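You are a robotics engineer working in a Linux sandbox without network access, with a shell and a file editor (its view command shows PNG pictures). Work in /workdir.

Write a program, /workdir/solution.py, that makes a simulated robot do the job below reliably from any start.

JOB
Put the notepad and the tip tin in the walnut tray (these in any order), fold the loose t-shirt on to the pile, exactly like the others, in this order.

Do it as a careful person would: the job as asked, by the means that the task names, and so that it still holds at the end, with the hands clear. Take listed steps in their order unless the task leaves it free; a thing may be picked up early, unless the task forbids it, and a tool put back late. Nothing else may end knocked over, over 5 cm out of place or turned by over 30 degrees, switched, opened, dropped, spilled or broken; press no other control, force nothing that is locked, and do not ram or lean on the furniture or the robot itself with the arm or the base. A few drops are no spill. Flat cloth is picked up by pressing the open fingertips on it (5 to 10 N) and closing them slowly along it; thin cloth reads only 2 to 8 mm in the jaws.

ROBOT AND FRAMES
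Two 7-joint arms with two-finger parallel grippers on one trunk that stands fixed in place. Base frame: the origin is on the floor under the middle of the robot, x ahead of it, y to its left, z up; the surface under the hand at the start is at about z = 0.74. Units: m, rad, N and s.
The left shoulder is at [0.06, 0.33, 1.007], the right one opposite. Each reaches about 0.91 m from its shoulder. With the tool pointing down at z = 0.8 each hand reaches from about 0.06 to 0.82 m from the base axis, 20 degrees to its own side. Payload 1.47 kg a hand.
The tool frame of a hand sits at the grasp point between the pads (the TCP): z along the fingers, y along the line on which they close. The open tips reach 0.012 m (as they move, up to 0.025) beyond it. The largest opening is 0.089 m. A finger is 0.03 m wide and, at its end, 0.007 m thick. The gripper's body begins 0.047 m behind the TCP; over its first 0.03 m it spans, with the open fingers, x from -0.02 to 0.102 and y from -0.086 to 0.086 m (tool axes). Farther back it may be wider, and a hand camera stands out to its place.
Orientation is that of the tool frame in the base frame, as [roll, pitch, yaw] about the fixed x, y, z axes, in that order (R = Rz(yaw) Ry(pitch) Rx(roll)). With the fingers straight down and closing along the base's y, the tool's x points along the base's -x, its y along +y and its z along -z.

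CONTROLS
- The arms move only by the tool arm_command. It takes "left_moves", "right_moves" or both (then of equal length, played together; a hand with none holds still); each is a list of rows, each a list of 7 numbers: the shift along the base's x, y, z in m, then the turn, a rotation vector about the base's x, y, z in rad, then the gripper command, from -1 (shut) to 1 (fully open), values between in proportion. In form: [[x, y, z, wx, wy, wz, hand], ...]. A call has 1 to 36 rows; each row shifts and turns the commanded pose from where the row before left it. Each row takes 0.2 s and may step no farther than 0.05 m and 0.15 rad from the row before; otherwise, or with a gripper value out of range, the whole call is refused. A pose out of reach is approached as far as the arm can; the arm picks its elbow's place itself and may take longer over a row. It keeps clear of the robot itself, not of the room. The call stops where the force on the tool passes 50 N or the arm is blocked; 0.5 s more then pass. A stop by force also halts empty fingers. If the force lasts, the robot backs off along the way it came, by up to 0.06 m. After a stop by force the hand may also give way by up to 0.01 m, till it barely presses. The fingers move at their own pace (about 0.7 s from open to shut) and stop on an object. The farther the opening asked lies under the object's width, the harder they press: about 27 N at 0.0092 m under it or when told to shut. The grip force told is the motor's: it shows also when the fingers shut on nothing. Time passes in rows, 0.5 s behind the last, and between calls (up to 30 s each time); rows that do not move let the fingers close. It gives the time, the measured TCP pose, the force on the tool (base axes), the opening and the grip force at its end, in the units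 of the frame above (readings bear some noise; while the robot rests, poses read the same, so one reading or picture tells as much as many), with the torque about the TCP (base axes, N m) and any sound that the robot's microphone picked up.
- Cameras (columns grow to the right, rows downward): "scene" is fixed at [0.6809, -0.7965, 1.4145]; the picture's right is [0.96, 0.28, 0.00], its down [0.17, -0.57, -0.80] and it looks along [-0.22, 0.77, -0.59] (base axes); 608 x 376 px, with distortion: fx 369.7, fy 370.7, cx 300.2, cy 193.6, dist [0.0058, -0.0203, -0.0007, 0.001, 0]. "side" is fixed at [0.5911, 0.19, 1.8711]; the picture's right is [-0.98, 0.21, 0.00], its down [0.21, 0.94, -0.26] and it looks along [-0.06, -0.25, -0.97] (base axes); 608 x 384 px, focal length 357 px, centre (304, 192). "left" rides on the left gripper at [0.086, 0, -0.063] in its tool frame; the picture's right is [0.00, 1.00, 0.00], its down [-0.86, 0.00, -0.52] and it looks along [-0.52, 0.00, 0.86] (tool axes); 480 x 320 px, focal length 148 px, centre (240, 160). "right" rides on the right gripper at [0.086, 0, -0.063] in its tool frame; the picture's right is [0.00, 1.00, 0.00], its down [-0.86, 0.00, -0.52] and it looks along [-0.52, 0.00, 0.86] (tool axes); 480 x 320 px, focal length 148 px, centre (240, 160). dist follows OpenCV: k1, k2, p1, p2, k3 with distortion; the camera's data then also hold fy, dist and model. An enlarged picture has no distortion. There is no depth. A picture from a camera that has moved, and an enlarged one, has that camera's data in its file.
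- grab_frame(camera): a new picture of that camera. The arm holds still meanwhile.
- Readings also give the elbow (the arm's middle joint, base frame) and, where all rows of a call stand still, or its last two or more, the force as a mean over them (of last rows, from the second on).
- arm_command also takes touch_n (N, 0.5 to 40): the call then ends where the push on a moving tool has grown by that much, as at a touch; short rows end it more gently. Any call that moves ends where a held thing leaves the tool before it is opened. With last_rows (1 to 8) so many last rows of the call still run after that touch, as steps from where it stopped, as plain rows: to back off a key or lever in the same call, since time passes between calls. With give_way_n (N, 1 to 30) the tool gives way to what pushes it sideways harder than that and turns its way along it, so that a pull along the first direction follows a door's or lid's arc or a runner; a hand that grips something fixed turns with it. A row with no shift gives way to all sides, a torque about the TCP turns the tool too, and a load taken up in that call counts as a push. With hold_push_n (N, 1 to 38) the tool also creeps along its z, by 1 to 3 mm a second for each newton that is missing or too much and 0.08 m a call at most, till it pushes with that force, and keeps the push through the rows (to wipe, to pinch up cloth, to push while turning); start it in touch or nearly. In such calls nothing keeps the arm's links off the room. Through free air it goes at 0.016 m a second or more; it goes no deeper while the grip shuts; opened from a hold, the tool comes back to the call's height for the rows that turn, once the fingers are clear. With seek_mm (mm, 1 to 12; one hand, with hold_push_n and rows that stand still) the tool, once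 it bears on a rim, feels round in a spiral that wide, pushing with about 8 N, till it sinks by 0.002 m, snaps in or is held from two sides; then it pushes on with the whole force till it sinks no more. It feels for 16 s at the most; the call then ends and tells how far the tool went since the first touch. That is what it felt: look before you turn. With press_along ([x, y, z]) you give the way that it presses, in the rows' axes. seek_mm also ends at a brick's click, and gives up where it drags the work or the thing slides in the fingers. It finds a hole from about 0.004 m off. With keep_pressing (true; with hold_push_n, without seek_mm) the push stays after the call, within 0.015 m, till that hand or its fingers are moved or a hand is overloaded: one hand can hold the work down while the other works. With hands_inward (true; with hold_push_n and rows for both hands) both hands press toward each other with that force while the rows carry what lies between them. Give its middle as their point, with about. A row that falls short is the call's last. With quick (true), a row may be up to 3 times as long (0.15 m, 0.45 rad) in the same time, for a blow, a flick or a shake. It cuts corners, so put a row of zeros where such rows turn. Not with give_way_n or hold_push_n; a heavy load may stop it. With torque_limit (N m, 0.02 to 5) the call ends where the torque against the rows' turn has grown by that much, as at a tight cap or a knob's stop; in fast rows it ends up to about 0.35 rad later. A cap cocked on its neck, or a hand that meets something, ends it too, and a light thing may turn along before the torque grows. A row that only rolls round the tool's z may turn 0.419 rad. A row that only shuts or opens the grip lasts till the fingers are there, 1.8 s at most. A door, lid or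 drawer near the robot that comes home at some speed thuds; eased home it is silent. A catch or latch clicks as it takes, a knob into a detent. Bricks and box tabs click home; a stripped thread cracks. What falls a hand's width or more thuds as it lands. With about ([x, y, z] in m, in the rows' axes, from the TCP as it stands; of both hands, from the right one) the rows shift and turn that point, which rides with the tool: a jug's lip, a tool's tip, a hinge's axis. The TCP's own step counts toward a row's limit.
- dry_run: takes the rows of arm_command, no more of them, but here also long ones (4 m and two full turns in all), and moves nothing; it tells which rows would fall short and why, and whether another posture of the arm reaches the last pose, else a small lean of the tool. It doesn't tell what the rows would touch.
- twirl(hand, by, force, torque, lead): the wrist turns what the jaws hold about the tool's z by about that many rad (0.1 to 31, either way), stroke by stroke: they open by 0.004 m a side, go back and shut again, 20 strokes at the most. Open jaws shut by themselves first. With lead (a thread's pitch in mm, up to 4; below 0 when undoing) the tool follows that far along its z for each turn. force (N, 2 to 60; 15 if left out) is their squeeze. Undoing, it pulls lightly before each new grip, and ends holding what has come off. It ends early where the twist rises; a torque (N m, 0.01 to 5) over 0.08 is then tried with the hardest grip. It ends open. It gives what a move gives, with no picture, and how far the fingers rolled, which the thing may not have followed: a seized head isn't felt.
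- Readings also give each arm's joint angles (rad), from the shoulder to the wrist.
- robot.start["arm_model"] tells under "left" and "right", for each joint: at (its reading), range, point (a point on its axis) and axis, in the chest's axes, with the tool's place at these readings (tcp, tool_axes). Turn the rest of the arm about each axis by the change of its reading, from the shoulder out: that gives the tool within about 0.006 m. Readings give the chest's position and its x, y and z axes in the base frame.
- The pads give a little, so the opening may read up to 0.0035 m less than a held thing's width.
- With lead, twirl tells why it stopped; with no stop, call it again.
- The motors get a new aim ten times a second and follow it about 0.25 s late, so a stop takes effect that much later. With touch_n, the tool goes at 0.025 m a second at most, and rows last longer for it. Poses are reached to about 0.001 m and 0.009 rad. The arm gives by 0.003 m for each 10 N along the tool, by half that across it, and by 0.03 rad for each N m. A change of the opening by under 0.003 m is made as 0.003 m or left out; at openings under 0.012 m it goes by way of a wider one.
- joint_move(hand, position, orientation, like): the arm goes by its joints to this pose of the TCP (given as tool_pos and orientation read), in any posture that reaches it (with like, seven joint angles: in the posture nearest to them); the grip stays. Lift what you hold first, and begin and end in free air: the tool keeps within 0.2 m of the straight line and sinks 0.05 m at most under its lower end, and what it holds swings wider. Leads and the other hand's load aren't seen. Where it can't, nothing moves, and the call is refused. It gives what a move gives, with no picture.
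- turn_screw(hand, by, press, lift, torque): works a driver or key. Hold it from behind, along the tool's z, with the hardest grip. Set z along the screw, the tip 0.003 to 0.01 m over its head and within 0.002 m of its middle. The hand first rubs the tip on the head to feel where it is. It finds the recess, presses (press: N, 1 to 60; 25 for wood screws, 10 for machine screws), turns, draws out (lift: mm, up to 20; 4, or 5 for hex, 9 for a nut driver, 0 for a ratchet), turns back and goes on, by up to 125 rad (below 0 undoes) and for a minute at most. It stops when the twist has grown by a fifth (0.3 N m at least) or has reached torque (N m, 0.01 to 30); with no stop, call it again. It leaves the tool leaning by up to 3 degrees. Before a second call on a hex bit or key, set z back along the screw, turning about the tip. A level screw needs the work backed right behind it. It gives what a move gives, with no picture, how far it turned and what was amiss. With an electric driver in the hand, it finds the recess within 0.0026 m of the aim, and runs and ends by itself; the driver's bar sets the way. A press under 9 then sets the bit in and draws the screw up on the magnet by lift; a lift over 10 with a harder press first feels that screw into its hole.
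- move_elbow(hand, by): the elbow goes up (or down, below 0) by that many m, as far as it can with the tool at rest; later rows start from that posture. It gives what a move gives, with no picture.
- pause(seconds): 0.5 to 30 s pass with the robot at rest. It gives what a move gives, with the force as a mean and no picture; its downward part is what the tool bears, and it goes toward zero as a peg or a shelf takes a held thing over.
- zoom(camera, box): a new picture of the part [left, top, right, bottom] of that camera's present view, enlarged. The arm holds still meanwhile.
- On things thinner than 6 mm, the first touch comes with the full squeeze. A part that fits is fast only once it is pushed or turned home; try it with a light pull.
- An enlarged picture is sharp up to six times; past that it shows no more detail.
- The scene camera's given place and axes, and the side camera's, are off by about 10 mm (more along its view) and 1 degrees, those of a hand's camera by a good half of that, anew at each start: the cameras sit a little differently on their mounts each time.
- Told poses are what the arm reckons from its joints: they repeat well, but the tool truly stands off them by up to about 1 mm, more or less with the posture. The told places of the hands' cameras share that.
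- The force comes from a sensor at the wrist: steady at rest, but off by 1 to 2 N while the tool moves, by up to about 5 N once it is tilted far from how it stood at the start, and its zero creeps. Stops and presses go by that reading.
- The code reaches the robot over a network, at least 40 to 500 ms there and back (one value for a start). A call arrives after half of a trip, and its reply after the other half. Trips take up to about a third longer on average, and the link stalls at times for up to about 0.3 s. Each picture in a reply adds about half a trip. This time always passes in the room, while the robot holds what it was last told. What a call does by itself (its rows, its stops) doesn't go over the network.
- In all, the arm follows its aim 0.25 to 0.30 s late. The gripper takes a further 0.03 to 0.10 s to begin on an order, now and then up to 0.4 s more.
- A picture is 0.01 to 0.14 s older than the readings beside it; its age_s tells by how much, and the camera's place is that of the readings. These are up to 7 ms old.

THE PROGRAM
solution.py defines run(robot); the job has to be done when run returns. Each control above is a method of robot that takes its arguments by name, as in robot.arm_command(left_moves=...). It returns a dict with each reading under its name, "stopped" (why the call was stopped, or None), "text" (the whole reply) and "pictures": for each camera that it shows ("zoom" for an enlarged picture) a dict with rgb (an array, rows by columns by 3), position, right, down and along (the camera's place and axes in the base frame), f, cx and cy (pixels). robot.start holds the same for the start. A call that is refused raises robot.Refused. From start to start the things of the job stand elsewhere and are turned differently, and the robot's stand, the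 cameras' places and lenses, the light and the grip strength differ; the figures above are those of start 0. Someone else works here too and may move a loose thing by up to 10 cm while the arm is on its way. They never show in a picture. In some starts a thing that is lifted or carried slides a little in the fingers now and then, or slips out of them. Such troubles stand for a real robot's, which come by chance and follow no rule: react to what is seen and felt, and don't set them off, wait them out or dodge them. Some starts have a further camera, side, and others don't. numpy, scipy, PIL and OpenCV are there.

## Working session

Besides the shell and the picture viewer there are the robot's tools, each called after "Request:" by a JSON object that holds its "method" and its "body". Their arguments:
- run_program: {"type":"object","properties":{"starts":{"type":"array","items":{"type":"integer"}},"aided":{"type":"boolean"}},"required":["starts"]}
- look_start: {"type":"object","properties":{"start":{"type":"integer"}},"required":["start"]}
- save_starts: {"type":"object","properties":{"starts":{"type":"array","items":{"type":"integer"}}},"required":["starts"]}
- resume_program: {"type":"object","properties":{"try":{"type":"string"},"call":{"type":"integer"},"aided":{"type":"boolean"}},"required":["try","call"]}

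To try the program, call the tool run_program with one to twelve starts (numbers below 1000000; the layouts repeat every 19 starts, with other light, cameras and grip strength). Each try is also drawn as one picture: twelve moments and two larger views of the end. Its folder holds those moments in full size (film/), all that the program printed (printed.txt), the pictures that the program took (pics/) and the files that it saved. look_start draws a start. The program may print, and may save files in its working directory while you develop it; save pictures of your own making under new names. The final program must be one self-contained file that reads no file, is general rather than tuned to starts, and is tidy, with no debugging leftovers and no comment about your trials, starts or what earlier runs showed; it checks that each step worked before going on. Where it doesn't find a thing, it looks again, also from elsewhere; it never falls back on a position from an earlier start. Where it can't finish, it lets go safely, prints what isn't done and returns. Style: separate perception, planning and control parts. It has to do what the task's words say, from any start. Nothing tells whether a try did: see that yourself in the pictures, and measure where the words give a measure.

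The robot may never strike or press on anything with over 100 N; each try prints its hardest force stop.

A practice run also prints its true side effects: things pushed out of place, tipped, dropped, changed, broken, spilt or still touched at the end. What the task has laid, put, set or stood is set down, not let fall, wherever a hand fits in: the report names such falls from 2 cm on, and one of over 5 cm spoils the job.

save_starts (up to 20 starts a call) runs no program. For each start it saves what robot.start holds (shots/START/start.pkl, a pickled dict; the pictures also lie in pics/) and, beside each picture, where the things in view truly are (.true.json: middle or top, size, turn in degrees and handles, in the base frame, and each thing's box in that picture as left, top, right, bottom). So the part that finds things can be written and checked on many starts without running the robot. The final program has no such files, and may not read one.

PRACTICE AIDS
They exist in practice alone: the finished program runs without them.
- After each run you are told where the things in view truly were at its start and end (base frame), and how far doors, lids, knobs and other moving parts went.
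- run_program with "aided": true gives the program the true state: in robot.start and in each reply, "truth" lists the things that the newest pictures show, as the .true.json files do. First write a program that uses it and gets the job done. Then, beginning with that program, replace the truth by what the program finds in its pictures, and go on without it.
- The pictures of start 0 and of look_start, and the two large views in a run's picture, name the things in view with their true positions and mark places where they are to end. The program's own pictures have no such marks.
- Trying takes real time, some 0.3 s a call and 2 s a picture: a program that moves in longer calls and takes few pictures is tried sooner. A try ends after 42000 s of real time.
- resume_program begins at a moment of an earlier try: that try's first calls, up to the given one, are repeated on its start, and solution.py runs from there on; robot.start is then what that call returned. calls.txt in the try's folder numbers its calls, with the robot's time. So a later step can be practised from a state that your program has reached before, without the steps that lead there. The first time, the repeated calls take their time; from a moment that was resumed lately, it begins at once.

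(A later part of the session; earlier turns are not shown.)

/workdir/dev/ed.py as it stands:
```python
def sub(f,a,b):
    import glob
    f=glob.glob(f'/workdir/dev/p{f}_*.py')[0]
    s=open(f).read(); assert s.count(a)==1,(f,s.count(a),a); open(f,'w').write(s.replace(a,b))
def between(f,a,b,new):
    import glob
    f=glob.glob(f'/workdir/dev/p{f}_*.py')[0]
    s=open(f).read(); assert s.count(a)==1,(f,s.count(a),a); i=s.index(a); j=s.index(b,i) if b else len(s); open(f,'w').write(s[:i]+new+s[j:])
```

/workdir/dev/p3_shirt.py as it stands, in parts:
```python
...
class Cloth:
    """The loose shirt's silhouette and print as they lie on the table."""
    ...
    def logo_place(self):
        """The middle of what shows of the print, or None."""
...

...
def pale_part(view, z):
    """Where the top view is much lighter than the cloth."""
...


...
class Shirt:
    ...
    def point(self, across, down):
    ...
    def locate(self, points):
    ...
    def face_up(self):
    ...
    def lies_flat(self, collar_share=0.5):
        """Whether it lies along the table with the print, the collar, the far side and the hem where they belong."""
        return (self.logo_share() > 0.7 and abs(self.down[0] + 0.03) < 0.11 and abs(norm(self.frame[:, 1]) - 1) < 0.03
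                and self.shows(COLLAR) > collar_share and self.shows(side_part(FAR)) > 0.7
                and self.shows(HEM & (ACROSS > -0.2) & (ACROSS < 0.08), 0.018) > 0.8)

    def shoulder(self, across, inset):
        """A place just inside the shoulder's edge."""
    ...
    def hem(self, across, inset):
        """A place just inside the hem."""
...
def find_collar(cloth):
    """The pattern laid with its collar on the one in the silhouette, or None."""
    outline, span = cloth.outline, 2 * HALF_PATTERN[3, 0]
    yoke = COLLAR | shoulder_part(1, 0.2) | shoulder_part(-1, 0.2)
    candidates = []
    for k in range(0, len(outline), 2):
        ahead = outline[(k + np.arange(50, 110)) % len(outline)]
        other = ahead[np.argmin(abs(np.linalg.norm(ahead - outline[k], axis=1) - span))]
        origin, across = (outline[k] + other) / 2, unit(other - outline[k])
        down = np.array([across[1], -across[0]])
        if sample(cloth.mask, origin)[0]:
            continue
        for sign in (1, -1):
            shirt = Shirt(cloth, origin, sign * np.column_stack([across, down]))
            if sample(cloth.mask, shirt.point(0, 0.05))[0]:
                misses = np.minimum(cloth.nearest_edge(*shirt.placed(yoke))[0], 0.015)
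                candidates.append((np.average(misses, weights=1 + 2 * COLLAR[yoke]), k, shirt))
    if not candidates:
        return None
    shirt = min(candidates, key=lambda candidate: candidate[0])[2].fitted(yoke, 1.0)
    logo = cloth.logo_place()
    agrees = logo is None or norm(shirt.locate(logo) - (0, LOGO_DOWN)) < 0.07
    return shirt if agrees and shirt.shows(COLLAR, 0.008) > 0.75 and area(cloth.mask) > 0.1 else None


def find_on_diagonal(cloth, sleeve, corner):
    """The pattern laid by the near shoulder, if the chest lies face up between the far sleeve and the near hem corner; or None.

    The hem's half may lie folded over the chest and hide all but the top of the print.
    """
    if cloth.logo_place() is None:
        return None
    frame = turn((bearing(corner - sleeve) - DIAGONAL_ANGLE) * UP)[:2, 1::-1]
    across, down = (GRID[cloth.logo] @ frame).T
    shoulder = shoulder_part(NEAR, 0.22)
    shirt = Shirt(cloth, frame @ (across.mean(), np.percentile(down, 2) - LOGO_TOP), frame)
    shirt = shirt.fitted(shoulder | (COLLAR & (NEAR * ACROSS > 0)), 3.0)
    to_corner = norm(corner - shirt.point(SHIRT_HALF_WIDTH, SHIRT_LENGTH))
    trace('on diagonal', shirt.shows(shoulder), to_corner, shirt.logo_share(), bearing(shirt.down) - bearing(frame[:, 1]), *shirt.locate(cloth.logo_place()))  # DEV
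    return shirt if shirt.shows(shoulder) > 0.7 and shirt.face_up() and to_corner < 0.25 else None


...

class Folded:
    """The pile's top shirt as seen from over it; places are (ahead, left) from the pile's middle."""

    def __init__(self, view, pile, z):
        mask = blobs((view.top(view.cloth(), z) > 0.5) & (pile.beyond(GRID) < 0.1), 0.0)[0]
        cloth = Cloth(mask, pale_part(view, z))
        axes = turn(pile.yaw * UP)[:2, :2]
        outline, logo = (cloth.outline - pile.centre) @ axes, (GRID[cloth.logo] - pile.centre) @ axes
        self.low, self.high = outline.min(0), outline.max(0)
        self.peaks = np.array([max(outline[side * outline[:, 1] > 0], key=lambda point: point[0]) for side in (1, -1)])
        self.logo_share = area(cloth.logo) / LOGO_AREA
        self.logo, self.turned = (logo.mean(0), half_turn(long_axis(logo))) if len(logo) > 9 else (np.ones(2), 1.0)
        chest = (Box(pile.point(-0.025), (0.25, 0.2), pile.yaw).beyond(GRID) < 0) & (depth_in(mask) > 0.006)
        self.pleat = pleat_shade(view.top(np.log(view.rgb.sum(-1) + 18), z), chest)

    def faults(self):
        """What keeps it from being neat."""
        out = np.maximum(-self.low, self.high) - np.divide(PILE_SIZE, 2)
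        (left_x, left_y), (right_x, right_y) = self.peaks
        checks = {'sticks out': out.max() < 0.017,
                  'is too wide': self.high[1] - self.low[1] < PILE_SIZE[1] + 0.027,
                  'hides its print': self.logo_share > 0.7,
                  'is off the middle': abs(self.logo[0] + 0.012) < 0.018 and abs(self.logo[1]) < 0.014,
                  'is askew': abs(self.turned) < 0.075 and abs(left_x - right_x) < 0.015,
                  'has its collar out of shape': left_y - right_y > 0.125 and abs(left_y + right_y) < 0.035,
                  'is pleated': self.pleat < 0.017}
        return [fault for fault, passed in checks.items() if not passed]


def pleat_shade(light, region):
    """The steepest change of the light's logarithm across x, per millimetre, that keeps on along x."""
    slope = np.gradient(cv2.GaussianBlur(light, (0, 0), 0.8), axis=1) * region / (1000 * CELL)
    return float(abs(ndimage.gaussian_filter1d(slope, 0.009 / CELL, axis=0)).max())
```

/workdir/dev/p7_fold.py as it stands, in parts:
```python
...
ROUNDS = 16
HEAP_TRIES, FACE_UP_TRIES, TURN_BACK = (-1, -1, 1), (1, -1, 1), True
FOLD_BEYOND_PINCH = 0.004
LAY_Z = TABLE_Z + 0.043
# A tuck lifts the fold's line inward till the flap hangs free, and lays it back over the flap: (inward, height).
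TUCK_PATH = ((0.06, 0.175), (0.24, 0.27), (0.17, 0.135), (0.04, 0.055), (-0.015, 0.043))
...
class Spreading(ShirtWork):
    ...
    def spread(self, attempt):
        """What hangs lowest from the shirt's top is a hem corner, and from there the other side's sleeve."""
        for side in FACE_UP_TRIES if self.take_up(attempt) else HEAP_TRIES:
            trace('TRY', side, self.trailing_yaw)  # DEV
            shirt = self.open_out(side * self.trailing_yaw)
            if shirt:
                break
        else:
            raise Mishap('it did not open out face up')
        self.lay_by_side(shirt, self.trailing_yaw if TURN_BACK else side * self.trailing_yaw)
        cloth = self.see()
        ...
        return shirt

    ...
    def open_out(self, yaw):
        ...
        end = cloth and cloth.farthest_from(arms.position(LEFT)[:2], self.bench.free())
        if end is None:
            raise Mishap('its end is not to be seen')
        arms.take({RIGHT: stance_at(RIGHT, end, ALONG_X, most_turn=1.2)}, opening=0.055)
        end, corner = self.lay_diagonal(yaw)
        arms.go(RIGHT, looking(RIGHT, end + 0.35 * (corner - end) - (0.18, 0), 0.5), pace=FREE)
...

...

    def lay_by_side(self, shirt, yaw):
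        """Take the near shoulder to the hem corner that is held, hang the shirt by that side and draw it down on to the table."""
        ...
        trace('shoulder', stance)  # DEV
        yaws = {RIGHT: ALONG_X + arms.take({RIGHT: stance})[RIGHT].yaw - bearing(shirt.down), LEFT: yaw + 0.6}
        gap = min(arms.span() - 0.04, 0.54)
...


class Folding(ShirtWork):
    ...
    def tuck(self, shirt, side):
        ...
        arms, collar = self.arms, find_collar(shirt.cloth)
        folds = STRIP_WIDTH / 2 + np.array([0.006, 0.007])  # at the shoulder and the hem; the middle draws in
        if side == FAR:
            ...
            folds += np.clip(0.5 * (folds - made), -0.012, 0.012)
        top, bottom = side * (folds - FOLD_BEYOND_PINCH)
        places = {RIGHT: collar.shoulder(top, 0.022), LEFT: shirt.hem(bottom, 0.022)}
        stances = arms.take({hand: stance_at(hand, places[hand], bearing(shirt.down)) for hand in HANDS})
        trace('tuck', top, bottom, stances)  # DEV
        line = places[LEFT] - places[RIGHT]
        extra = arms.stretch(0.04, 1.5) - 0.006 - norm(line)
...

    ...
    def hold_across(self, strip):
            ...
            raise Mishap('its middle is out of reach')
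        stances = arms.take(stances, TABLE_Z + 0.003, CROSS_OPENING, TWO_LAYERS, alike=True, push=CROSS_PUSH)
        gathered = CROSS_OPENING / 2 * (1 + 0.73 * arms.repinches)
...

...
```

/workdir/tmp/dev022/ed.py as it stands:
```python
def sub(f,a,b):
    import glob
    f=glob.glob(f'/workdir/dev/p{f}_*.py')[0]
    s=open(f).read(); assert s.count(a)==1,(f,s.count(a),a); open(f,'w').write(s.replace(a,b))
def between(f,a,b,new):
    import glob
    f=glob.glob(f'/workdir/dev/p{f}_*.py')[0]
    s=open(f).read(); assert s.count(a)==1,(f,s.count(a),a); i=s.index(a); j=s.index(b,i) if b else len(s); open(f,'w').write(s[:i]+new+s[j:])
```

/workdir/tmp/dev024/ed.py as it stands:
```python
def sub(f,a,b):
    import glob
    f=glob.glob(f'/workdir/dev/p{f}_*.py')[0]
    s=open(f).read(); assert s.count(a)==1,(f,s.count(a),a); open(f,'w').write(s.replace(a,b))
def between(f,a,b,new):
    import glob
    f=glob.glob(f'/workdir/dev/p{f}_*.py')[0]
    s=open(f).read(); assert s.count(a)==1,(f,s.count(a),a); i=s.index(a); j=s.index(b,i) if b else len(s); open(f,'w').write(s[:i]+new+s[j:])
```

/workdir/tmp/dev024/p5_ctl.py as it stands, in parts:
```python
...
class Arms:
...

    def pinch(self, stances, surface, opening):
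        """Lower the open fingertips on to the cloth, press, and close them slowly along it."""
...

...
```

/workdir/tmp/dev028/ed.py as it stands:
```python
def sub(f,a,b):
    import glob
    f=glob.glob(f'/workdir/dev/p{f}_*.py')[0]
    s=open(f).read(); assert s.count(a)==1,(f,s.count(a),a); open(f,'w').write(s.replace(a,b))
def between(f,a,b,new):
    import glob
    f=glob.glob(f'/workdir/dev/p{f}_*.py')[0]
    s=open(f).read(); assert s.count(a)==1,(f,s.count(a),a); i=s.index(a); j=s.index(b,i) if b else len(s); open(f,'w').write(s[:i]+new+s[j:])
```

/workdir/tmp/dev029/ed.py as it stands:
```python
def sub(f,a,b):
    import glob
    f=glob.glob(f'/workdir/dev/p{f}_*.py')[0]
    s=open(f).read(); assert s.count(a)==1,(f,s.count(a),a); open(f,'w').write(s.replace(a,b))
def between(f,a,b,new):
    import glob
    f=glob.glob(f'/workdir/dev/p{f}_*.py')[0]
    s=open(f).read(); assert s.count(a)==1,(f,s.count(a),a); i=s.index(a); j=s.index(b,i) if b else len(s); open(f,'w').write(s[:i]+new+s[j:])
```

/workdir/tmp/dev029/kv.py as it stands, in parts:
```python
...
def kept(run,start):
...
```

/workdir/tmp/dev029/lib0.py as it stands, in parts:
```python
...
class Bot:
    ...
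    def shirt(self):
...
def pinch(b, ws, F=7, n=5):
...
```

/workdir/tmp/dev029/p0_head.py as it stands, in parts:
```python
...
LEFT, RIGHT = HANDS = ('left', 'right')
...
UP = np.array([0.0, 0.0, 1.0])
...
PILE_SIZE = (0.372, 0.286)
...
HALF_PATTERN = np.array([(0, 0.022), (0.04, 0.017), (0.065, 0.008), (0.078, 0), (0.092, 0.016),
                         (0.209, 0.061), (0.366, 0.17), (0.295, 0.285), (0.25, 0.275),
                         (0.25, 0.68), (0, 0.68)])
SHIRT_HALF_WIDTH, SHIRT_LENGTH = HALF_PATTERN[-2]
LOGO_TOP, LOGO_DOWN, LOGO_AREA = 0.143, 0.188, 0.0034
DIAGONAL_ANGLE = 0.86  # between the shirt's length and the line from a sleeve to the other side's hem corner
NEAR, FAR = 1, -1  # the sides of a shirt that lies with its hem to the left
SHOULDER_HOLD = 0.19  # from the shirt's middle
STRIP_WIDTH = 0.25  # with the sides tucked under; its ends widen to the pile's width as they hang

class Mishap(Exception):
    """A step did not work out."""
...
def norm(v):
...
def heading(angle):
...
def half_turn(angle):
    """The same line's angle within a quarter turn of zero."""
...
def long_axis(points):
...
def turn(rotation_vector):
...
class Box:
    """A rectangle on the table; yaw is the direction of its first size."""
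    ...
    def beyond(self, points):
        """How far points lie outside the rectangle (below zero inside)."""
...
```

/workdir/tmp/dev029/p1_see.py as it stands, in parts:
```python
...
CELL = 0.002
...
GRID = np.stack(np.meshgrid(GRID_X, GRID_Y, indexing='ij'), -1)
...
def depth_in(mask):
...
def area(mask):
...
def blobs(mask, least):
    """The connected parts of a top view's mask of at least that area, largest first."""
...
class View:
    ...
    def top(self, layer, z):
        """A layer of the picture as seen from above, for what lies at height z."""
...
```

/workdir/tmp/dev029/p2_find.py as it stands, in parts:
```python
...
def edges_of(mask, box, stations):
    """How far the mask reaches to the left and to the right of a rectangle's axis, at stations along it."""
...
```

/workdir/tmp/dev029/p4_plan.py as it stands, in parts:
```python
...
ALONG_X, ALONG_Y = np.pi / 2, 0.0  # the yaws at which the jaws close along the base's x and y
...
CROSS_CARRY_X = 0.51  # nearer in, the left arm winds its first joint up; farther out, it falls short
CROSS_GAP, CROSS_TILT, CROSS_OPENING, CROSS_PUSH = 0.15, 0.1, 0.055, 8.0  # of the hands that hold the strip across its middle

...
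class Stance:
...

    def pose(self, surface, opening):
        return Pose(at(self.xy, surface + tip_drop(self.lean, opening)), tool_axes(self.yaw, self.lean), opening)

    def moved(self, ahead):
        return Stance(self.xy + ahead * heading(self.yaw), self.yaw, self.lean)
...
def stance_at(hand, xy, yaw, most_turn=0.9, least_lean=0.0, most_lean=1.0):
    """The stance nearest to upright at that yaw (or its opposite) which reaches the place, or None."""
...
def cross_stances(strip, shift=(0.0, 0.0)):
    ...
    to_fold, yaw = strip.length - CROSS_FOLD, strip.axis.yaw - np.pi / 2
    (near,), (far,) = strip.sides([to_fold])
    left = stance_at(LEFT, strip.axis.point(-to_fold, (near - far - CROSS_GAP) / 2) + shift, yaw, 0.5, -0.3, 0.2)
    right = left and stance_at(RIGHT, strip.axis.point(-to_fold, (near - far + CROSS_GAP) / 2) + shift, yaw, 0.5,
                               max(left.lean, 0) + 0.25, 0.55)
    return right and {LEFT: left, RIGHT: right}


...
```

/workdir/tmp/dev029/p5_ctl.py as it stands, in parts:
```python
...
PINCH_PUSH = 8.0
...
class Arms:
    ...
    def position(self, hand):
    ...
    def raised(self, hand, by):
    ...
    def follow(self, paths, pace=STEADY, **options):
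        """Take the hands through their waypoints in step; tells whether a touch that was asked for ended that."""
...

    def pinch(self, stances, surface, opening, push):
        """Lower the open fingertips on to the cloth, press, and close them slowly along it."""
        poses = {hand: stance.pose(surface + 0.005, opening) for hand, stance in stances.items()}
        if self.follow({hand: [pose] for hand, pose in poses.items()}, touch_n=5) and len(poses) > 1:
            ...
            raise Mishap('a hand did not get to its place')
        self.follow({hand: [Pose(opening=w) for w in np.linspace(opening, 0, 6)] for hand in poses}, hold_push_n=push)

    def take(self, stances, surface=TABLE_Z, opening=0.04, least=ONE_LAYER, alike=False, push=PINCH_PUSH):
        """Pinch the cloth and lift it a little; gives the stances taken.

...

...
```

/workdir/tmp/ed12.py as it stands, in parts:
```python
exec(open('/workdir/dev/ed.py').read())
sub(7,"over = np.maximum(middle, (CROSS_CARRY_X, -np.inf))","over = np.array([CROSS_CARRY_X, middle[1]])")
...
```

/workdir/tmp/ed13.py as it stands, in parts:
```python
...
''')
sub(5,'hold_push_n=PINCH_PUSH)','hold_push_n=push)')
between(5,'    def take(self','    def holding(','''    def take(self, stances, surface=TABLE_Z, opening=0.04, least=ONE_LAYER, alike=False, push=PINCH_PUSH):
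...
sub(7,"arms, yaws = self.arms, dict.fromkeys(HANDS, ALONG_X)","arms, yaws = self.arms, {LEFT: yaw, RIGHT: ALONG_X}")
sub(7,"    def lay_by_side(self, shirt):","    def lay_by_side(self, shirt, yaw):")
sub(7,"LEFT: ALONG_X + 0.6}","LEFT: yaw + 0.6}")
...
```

```bash
cd /workdir; cat > tmp/t1.py <<'E'
exec(open('/workdir/dev/kv.py').read().split("if __name__")[0])
for s,n in (('77',15),('76',11)):
    k=next(k for k in kept('029',s) if k['n']==n)
    for t in k['truth']: print(t)
E
python3 tmp/t1.py; cat runs/029_start76/printed.txt
```

```text
{'name': 'notepad', 'centre': [0.813, -0.352, 0.752], 'size': [0.055, 0.09, 0.016], 'yaw': -90.0, 'tilt': 0, 'foot_top_z': [0.744, 0.76]}
{'name': 'walnut tray', 'top': [0.81, -0.39, 0.744], 'size': [0.192, 0.122], 'yaw': -90.0}
{'name': 'tip tin', 'centre': [0.812, -0.441, 0.762], 'size': [0.05, 0.05, 0.036], 'yaw': -96.0, 'tilt': 0, 'foot_top_z': [0.744, 0.78]}
{'name': 'staff t-shirt', 'centre': [0.498, -0.303, 0.791], 'corners': [[0.655, -0.149, 0.791], [0.344, -0.179, 0.798], [0.328, -0.413, 0.807], [0.636, -0.468, 0.775]], 'top_z': 0.82, 'own_corners': [[0.648, -0.215, 0.788], [0.646, -0.376, 0.781], [0.573, -0.315, 0.784], [0.614, -0.298, 0.795]], 'lies_open': 0.29, 'neck': [0.675, -0.332, 0.781]}
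{'name': 'folded red t-shirt', 'centre': [0.509, -0.306, 0.769], 'size': [0.286, 0.372, 0.02], 'yaw': -94.0, 'tilt': 0, 'foot_top_z': [0.76, 0.779]}
{'name': 'folded red t-shirt', 'centre': [0.514, -0.32, 0.749], 'size': [0.286, 0.372, 0.02], 'yaw': -97.0, 'tilt': 0, 'foot_top_z': [0.736, 0.762]}
{'name': 'notepad', 'centre': [0.759, -0.202, 0.752], 'size': [0.055, 0.09, 0.016], 'yaw': -90.0, 'tilt': 0, 'foot_top_z': [0.744, 0.76]}
{'name': 'walnut tray', 'top': [0.76, -0.24, 0.744], 'size': [0.192, 0.122], 'yaw': -90.0}
{'name': 'tip tin', 'centre': [0.761, -0.292, 0.762], 'size': [0.05, 0.05, 0.036], 'yaw': -93.0, 'tilt': 0, 'foot_top_z': [0.744, 0.78]}
{'name': 'staff t-shirt', 'centre': [0.438, -0.172, 0.792], 'corners': [[0.623, -0.042, 0.798], [0.279, -0.055, 0.799], [0.281, -0.299, 0.794], [0.572, -0.336, 0.789]], 'top_z': 0.818, 'own_corners': [[0.564, -0.111, 0.791], [0.58, -0.319, 0.806], [0.489, -0.181, 0.784], [0.558, -0.211, 0.798]], 'lies_open': 0.29, 'neck': [0.626, -0.179, 0.781]}
{'name': 'folded red t-shirt', 'centre': [0.45, -0.175, 0.769], 'size': [0.286, 0.372, 0.02], 'yaw': -91.0, 'tilt': 0, 'foot_top_z': [0.76, 0.779]}
{'name': 'folded red t-shirt', 'centre': [0.456, -0.185, 0.749], 'size': [0.286, 0.372, 0.02], 'yaw': -94.0, 'tilt': 0, 'foot_top_z': [0.736, 0.762]}
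Done.
```

```bash
cd /workdir; cat > tmp/edE.py <<'E'
exec(open('/workdir/dev/ed.py').read())
sub(0,"STRIP_WIDTH = 0.25  #","STRIP_WIDTH = 0.262  #")
# --- perception
sub(3,"abs(self.down[0] + 0.03) < 0.11 and","abs(self.down[0] + 0.03) < 0.17 and")
sub(3,"""    to_corner = norm(corner - shirt.point(SHIRT_HALF_WIDTH, SHIRT_LENGTH))
""","""    to_corner = norm(corner - shirt.point(SHIRT_HALF_WIDTH, SHIRT_LENGTH))
    logo_off = abs(shirt.locate(cloth.logo_place())[0])
""")
sub(3,"shirt.face_up() and to_corner < 0.25 else None","shirt.face_up() and to_corner < 0.25 and logo_off < 0.04 else None")
between(3,"class Folded:","def pleat_shade",'''class Folded:
    """The pile's top shirt as seen from over it; places are (ahead, left) from the pile's middle."""

    def __init__(self, view, pile, z):
        mask = blobs((view.top(view.cloth(), z) > 0.5) & (pile.beyond(GRID) < 0.1), 0.0)[0]
        cloth = Cloth(mask, pale_part(view, z))
        axes = turn(pile.yaw * UP)[:2, :2]
        outline, logo = (cloth.outline - pile.centre) @ axes, (GRID[cloth.logo] - pile.centre) @ axes
        self.low, self.high = outline.min(0), outline.max(0)
        self.peaks = np.array([max(outline[side * outline[:, 1] > 0], key=lambda point: point[0]) for side in (1, -1)])
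        self.logo_share = area(cloth.logo) / LOGO_AREA
        self.logo, self.turned = (logo.mean(0), half_turn(long_axis(logo))) if len(logo) > 9 else (np.ones(2), 1.0)
        sides = edges_of(cloth.mask, pile, np.arange(-0.17, 0.145, CELL))
        self.bulge = np.max(sides - ndimage.grey_opening(sides, size=(1, round(0.06 / CELL)), mode='constant'))
        chest = (Box(pile.point(-0.025), (0.25, 0.2), pile.yaw).beyond(GRID) < 0) & (depth_in(mask) > 0.006)
        self.pleat = pleat_shade(view.top(np.log(view.rgb.sum(-1) + 18), z), chest)

    def faults(self):
        """What may keep it from being neat, each as a share of what is let pass."""
        left, right = self.peaks
        return {'reaches over the pile': np.max(np.maximum(-self.low, self.high) - np.divide(PILE_SIZE, 2)) / 0.02,
                'sticks out at a side': self.bulge / 0.013,
                'is too wide': (self.high[1] - self.low[1] - PILE_SIZE[1]) / 0.022,
                'hides its print': (1 - self.logo_share) / 0.25,
                'is off the middle': np.max(abs(self.logo - FOLDED_LOGO)) / 0.02,
                'is askew': max(abs(self.turned) / 0.11, abs(left[0] - right[0]) / 0.022),
                'has its collar off the middle': abs(left[1] + right[1]) / 2 / 0.023,
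                'has its collar crumpled': (1 - (left[1] - right[1]) / COLLAR_WIDTH) / 0.25,
                'is pleated': self.pleat / 0.04}


''')
sub(3,"outline, span = cloth.outline, 2 * HALF_PATTERN[3, 0]\n","outline = cloth.outline\n")
sub(3,"axis=1) - span))]","axis=1) - COLLAR_WIDTH))]")
sub(0,"LOGO_TOP, LOGO_DOWN, LOGO_AREA = 0.143, 0.188, 0.0034\n","COLLAR_WIDTH = 2 * HALF_PATTERN[3, 0]\nLOGO_TOP, LOGO_DOWN, LOGO_AREA = 0.143, 0.188, 0.0034\nFOLDED_LOGO = (-0.014, 0.0)  # from the pile's middle\n")
# --- planning
sub(4,"CROSS_GAP, CROSS_TILT, CROSS_OPENING, CROSS_PUSH = 0.15, 0.1, 0.055, 8.0  # of the hands that hold the strip across its middle",
      "CROSS_GAP, CROSS_TILT, CROSS_OPENING = 0.15, 0.1, 0.075  # of the hands that hold the strip across its middle\nCROSS_SKEW = 0.02  # laying the shirt by its side leaves it sheared by about that much")
between(4,"    (near,), (far,) = strip.sides([to_fold])","    return right and","""    (near,), (far,) = strip.sides([to_fold])
    middle = strip.axis.point(-to_fold, (near - far) / 2) + shift
    half = CROSS_GAP / 2 * heading(yaw - CROSS_SKEW)
    left = stance_at(LEFT, middle + half, yaw, 0.5, -0.3, 0.2)
    right = left and stance_at(RIGHT, middle - half, yaw, 0.5, max(left.lean, 0) + 0.25, 0.55)
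""")
# --- control
sub(5,"def pinch(self, stances, surface, opening, push):","def pinch(self, stances, surface, opening):")
sub(5,"hold_push_n=push)","hold_push_n=PINCH_PUSH)")
sub(5,", alike=False, push=PINCH_PUSH):",", alike=False):")
sub(5,"""surface, opening, push)
            self.follow({hand: [self.raised(hand, 0.02)] for hand in hands})
""","""surface, opening)
            with suppress(Mishap):
                self.follow({hand: [self.raised(hand, 0.02)] for hand in hands})
""")
# --- job
sub(7,"HEAP_TRIES, FACE_UP_TRIES, TURN_BACK = (-1, -1, 1), (1, -1, 1), True","HEAP_TRIES, FACE_UP_TRIES = (-1, -1, 1), (1, -1, 1)")
sub(7,"self.lay_by_side(shirt, self.trailing_yaw if TURN_BACK else side * self.trailing_yaw)","self.lay_by_side(shirt)")
sub(7,"def lay_by_side(self, shirt, yaw):","def lay_by_side(self, shirt):")
sub(7,"LEFT: yaw + 0.6}","LEFT: self.trailing_yaw + 0.6}")
sub(7,"""        if end is None:
            raise Mishap('its end is not to be seen')
        arms.take({RIGHT: stance_at(RIGHT, end, ALONG_X, most_turn=1.2)}, opening=0.055)
""","""        stance = None if end is None else stance_at(RIGHT, end, ALONG_X, most_turn=1.2)
        if stance is None or norm(end - arms.position(LEFT)[:2]) < 0.3:
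            return None
        arms.take({RIGHT: stance}, opening=0.055)
""")
sub(7,"np.array([0.006, 0.007])","np.array([0.007, 0.006])")
sub(7,"""        top, bottom = side * (folds - FOLD_BEYOND_PINCH)
        places = {RIGHT: collar.shoulder(top, 0.022), LEFT: shirt.hem(bottom, 0.022)}
""","""        top, bottom = side * (folds - FOLD_BEYOND_PINCH)
        places = {RIGHT: collar.shoulder(top + COLLAR_DRIFT, 0.022), LEFT: shirt.hem(bottom, 0.022)}
        for place in places.values():
            place[0] = max(place[0], self.bench.table.near + 0.012)
""")
sub(7,"FOLD_BEYOND_PINCH = 0.004\n","FOLD_BEYOND_PINCH = 0.004\nCOLLAR_DRIFT = 0.003  # towards the near side, as the sides are tucked under\n")
sub(7,"alike=True, push=CROSS_PUSH)","alike=True)")
E
python3 tmp/edE.py; sed -i 's/f.faults() if hasattr(f,.faults.) else ../"bulge %.3f"%f.bulge, {k:round(float(v),2) for k,v in f.faults().items() if v>0.85}/' tmp/fo.py; python3 tmp/fo.py 029 after | sed 's/| T.*\] bulge/ bulge/'; python3 tmp/fo.py 029 before | head -3;  python3 tmp/fo.py 024 after | sed 's/| T.*\] bulge/ bulge/'; python3 tmp/fo.py 022 after | sed 's/.*| T.*\] bulge/ bulge/'; cat tmp/dg.py
```

```text
76:11 [-0.190 -0.155] [ 0.187  0.151] pk [ 0.187  0.069  0.176 -0.075] logo 1.00 [-0.005  0.001] -0.05 pl  12  bulge 0.012 {'sticks out at a side': 0.92, 'is too wide': 0.89}
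77:15 [-0.189 -0.145] [ 0.179  0.170] pk [ 0.179  0.063  0.169 -0.090] logo 0.98 [-0.016 -0.009] -0.01 pl  16  bulge 0.004 {'reaches over the pile': 1.36, 'is too wide': 1.33}
78:11 [-0.193 -0.142] [ 0.175  0.149] pk [ 0.175  0.062  0.163 -0.091] logo 0.91 [-0.012 -0.006] -0.03 pl  26  bulge 0.006 {}
78:25 [-0.194 -0.149] [ 0.172  0.156] pk [ 0.172  0.045  0.163 -0.103] logo 0.98 [-0.025 -0.017] -0.04 pl  21  bulge 0.004 {'is too wide': 0.87, 'has its collar off the middle': 1.25}
79:11 [-0.191 -0.149] [ 0.176  0.150] pk [ 0.176  0.059  0.164 -0.089] logo 0.90 [-0.020 -0.003] -0.05 pl  21  bulge 0.004 {}
81:11 [-0.194 -0.138] [ 0.179  0.138] pk [ 0.179  0.054  0.167 -0.096] logo 1.07 [-0.019 -0.006] -0.09 pl  22  bulge 0.003 {'has its collar off the middle': 0.9}
83:20 [-0.191 -0.145] [ 0.177  0.153] pk [ 0.177  0.050  0.169 -0.092] logo 0.95 [-0.015 -0.012] -0.01 pl  25  bulge 0.007 {'has its collar off the middle': 0.92}
84:15 [-0.191 -0.167] [ 0.175  0.151] pk [ 0.175  0.056  0.173 -0.090] logo 0.94 [-0.020 -0.012] -0.02 pl  14  bulge 0.004 {'reaches over the pile': 1.21, 'is too wide': 1.45}
86:20 [-0.197 -0.147] [ 0.173  0.143] pk [ 0.173  0.059  0.162 -0.065] logo 0.98 [-0.024 -0.003] -0.06 pl  13  bulge 0.003 {}
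89:11 [-0.190 -0.143] [ 0.183  0.152] pk [ 0.178  0.073  0.183 -0.070] logo 1.00 [-0.015 -0.006]  0.06 pl  36  bulge 0.004 {'is pleated': 0.9}
92:11 [-0.190 -0.135] [ 0.177  0.141] pk [ 0.177  0.061  0.168 -0.071] logo 0.64 [-0.019  0.002] -0.04 pl  56  bulge 0.004 {'hides its print': 1.43, 'is pleated': 1.4}
76:1  [-0.185 -0.141] [ 0.168  0.143] pk [ 0.165  0.073  0.168 -0.067] logo 0.95 [-0.016  0.003] -0.01 pl  23  bulge 0.004 {}
77:1  [-0.185 -0.141] [ 0.167  0.141] pk [ 0.164  0.072  0.167 -0.068] logo 0.94 [-0.016  0.003] -0.02 pl  23  bulge 0.003 {}
78:1  [-0.184 -0.141] [ 0.169  0.142] pk [ 0.166  0.073  0.169 -0.067] logo 0.94 [-0.015  0.003] -0.02 pl  22  bulge 0.004 {}
49:9  [-0.220 -0.136] [ 0.168  0.154] pk [ 0.158  0.072  0.168 -0.030] logo 0.95 [-0.026  0.020]  0.09 pl  28  bulge 0.004 {'reaches over the pile': 1.7, 'is off the middle': 0.99, 'has its collar off the middle': 0.9, 'has its collar crumpled': 1.39}
50:9  [-0.190 -0.156] [ 0.183  0.168] pk [ 0.183  0.056  0.172 -0.094] logo 1.03 [-0.013 -0.006] -0.04 pl  11  bulge 0.006 {'reaches over the pile': 1.23, 'is too wide': 1.7}
53:9  [-0.205 -0.151] [ 0.174  0.146] pk [ 0.174  0.029  0.162 -0.064] logo 0.95 [-0.026 -0.022] -0.15 pl  15  bulge 0.003 {'reaches over the pile': 0.97, 'is off the middle': 1.11, 'is askew': 1.36, 'has its collar crumpled': 1.63}
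56:13 [-0.214 -0.135] [ 0.158  0.145] pk [ 0.155  0.070  0.158 -0.065] logo 0.69 [-0.038  0.012]  0.00 pl  50  bulge 0.004 {'reaches over the pile': 1.38, 'hides its print': 1.25, 'is off the middle': 1.18, 'is pleated': 1.25}
 bulge 0.009 {'reaches over the pile': 1.38, 'is too wide': 1.13, 'is off the middle': 1.52, 'is askew': 1.39, 'is pleated': 0.89}
 bulge 0.004 {'reaches over the pile': 1.04, 'is too wide': 1.32, 'has its collar crumpled': 1.13}
 bulge 0.004 {'reaches over the pile': 1.41, 'is off the middle': 1.11, 'is pleated': 0.89}
 bulge 0.004 {'reaches over the pile': 1.75, 'is too wide': 1.55, 'is off the middle': 1.45, 'is askew': 1.37}
 bulge 0.007 {'is too wide': 1.16}
 bulge 0.005 {'reaches over the pile': 1.02, 'is too wide': 1.27, 'has its collar crumpled': 1.07, 'is pleated': 1.53}
 bulge 0.004 {'reaches over the pile': 1.22, 'is too wide': 1.01, 'is askew': 0.92, 'has its collar crumpled': 1.07}
 bulge 0.008 {'reaches over the pile': 1.29, 'is too wide': 1.87, 'is off the middle': 1.04, 'is askew': 1.11, 'has its collar crumpled': 0.97}
 bulge 0.006 {'reaches over the pile': 1.04, 'is too wide': 1.64}
 bulge 0.005 {}
 bulge 0.004 {'is too wide': 1.2}
 bulge 0.006 {'reaches over the pile': 1.04, 'is too wide': 1.19, 'is askew': 1.16, 'has its collar crumpled': 1.29}
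 bulge 0.003 {'reaches over the pile': 1.16, 'is too wide': 1.3}
exec(open('/workdir/dev/kv.py').read().split("if __name__")[0])
import re
TR=[]
def trace(*a): TR.append(a)
ims=[];labs=[]
for run in sys.argv[1:]:
  for s in starts(run):
    log=open(f'/workdir/runs/{run}_start{s}/log.txt').read().split('\n')
    for k in kept(run,s):
        if k['tag']!='diag': continue
        i=next(i for i,l in enumerate(log) if f"KEEP {k['n']} diag" in l)
        rows=[l for l in log[:i] if re.match(r'\d+ \[',l) and 't=None' not in l]
        l=next(l for l in rows[::-1] if all(float(w)<0.012 for w in re.findall(r'\] w([\d.]+)',l)))
        corner,end=[np.array(eval(p))[:2] for p in re.findall(r'\| (\[[^\]]*\])',l)]
        on=end[1]<max(c[1] for c in k['pile'].corners())-0.105
        cloth=find_cloth(k['view'],k['pile'],margin=-1 if on else 0.012)
        TR.clear(); b=find_on_diagonal(cloth,end,corner)
        im=draw(k)
        def mark(p,col): r,c=cell_of(p); cv2.circle(im,(int(c),int(r)),5,col,-1)
        if b: mark(b.shoulder(0.19,0.02),(255,255,0))
        print(run,s,k['n'],'on' if on else '  ','OK' if b else '--',np.round(TR[0][1:],3) if TR else 'logo %.2f'%(area(cloth.logo)/LOGO_AREA))
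        if not b and area(cloth.logo)>0.1*LOGO_AREA or on and b or os.environ.get("ALL") and b: ims.append(crop(k,im)); labs.append(f"{run} {s}:{k['n']} {'OK' if b else ''}")
sheet(ims,6,'/workdir/tmp/a.png',size=(300,228),labels=labs)
```

```bash
cd /workdir; python3 - <<'E'
exec(open('/workdir/dev/ed.py').read())
sub(3,"self.bulge / 0.013","self.bulge / 0.01")
E
python3 tmp/dg.py 029 028 024
```

```text
029 76 6    OK [ 1.     0.137  0.941 -0.041  0.013  0.199]
029 77 6    -- logo 0.00
029 77 10    OK [ 1.     0.115  0.418 -0.046  0.01   0.157]
029 78 6    OK [ 1.     0.121  0.44  -0.06   0.006  0.16 ]
029 78 20    OK [1.    0.038 0.953 0.035 0.015 0.2  ]
029 79 6    OK [ 1.     0.121  0.408 -0.059  0.008  0.16 ]
029 81 6    OK [ 1.     0.089  0.454 -0.005  0.006  0.161]
029 81 20    OK [1.    0.059 0.964 0.329 0.006 0.192]
029 83 6    OK [ 1.     0.125  0.398 -0.061  0.009  0.157]
029 83 15    OK [1.    0.033 0.907 0.223 0.011 0.198]
029 84 6    -- logo 0.00
029 84 10    OK [ 1.     0.099  0.476 -0.007  0.02   0.17 ]
029 86 6    OK [ 1.     0.114  0.408 -0.03   0.008  0.156]
029 86 15    OK [ 1.     0.035  0.994 -0.003  0.014  0.201]
029 89 6    OK [ 1.     0.071  0.562 -0.018  0.009  0.169]
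029 90 13 on -- logo 0.00
029 90 17 on OK [ 1.     0.084  0.726 -0.043  0.025  0.184]
029 92 6    OK [ 1.     0.105  0.435 -0.013  0.009  0.16 ]
029 92 20    OK [1.    0.033 0.966 0.023 0.026 0.214]
029 93 6 on OK [1.    0.124 0.359 0.056 0.022 0.159]
029 93 15 on -- [ 1.     0.119  0.332  0.273 -0.062  0.152]
028 57 6    OK [ 1.     0.112  0.461 -0.01   0.01   0.16 ]
028 57 10    OK [ 1.     0.119  0.442 -0.004  0.011  0.159]
028 57 14    -- logo 0.00
028 58 6    OK [ 1.     0.109  0.408 -0.017  0.007  0.156]
028 58 10    OK [1.    0.107 0.393 0.023 0.005 0.156]
028 58 14    -- logo 0.00
028 59 6    OK [ 1.     0.076  0.579 -0.007  0.007  0.17 ]
028 59 10    OK [1.    0.072 0.581 0.004 0.009 0.17 ]
028 59 14    -- logo 0.00
028 60 6    OK [ 1.     0.125  0.409 -0.027  0.005  0.16 ]
028 60 10    OK [ 1.     0.124  0.408 -0.042  0.005  0.161]
028 60 14    -- logo 0.00
028 62 6    OK [ 1.     0.096  0.431 -0.009  0.005  0.16 ]
028 62 10    OK [ 1.     0.095  0.428 -0.007  0.002  0.16 ]
028 62 14    -- logo 0.00
028 64 6    OK [ 1.     0.13   0.359 -0.075  0.01   0.156]
028 64 10    OK [ 1.     0.127  0.339 -0.057  0.009  0.156]
028 64 14    OK [1.    0.062 0.526 0.007 0.005 0.168]
028 65 6    OK [ 1.     0.139  1.006 -0.049  0.011  0.195]
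028 65 17    -- logo 0.00
028 67 6    OK [ 1.     0.103  0.394 -0.012  0.005  0.158]
028 67 10    OK [ 1.     0.105  0.407 -0.021  0.002  0.159]
028 67 14    -- logo 0.00
028 70 6    OK [ 1.     0.109  0.413 -0.021  0.005  0.155]
028 70 10    OK [1.    0.105 0.389 0.013 0.006 0.156]
028 70 14    -- logo 0.00
028 71 6 on OK [ 1.     0.123  0.412 -0.013  0.017  0.16 ]
028 71 10 on OK [ 1.     0.117  0.419 -0.024  0.026  0.167]
028 71 14 on -- logo 0.00
028 73 6    OK [1.    0.097 0.419 0.002 0.008 0.157]
028 73 10    OK [ 1.     0.086  0.42  -0.002  0.005  0.161]
028 73 14    OK [1.    0.048 0.487 0.033 0.008 0.169]
028 74 6 on OK [ 1.     0.153  0.335 -0.018  0.021  0.151]
028 74 10 on OK [ 1.     0.168  0.349 -0.07   0.028  0.158]
028 74 14 on -- logo 0.00
024 40 4    -- logo 0.00
024 40 8    -- logo 0.00
024 40 12    -- [ 1.     0.327  0.    -0.712  0.191  0.228]
024 41 4    OK [ 1.     0.064  1.082 -0.032  0.013  0.198]
024 42 4    -- logo 0.00
024 42 8    -- logo 0.00
024 42 12    -- logo 0.00
024 44 4    -- logo 0.00
024 44 8    OK [1.    0.056 0.464 0.125 0.013 0.151]
024 46 4    -- logo 0.00
024 46 8    OK [ 1.     0.07   0.846  0.03  -0.002  0.164]
024 47 4    OK [ 1.     0.053  1.066 -0.008  0.011  0.199]
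024 49 4    OK [ 1.     0.055  1.093 -0.009  0.006  0.199]
024 50 4    OK [ 1.     0.068  1.001 -0.027  0.015  0.194]
024 52 6 on -- logo 0.00
024 52 10 on -- logo 0.00
024 53 4    OK [ 1.     0.073  0.995 -0.029  0.012  0.204]
024 55 4 on -- logo 0.00
024 55 8 on -- logo 0.00
024 56 4    -- logo 0.00
024 56 8    OK [ 1.     0.044  0.959 -0.005  0.009  0.195]
```

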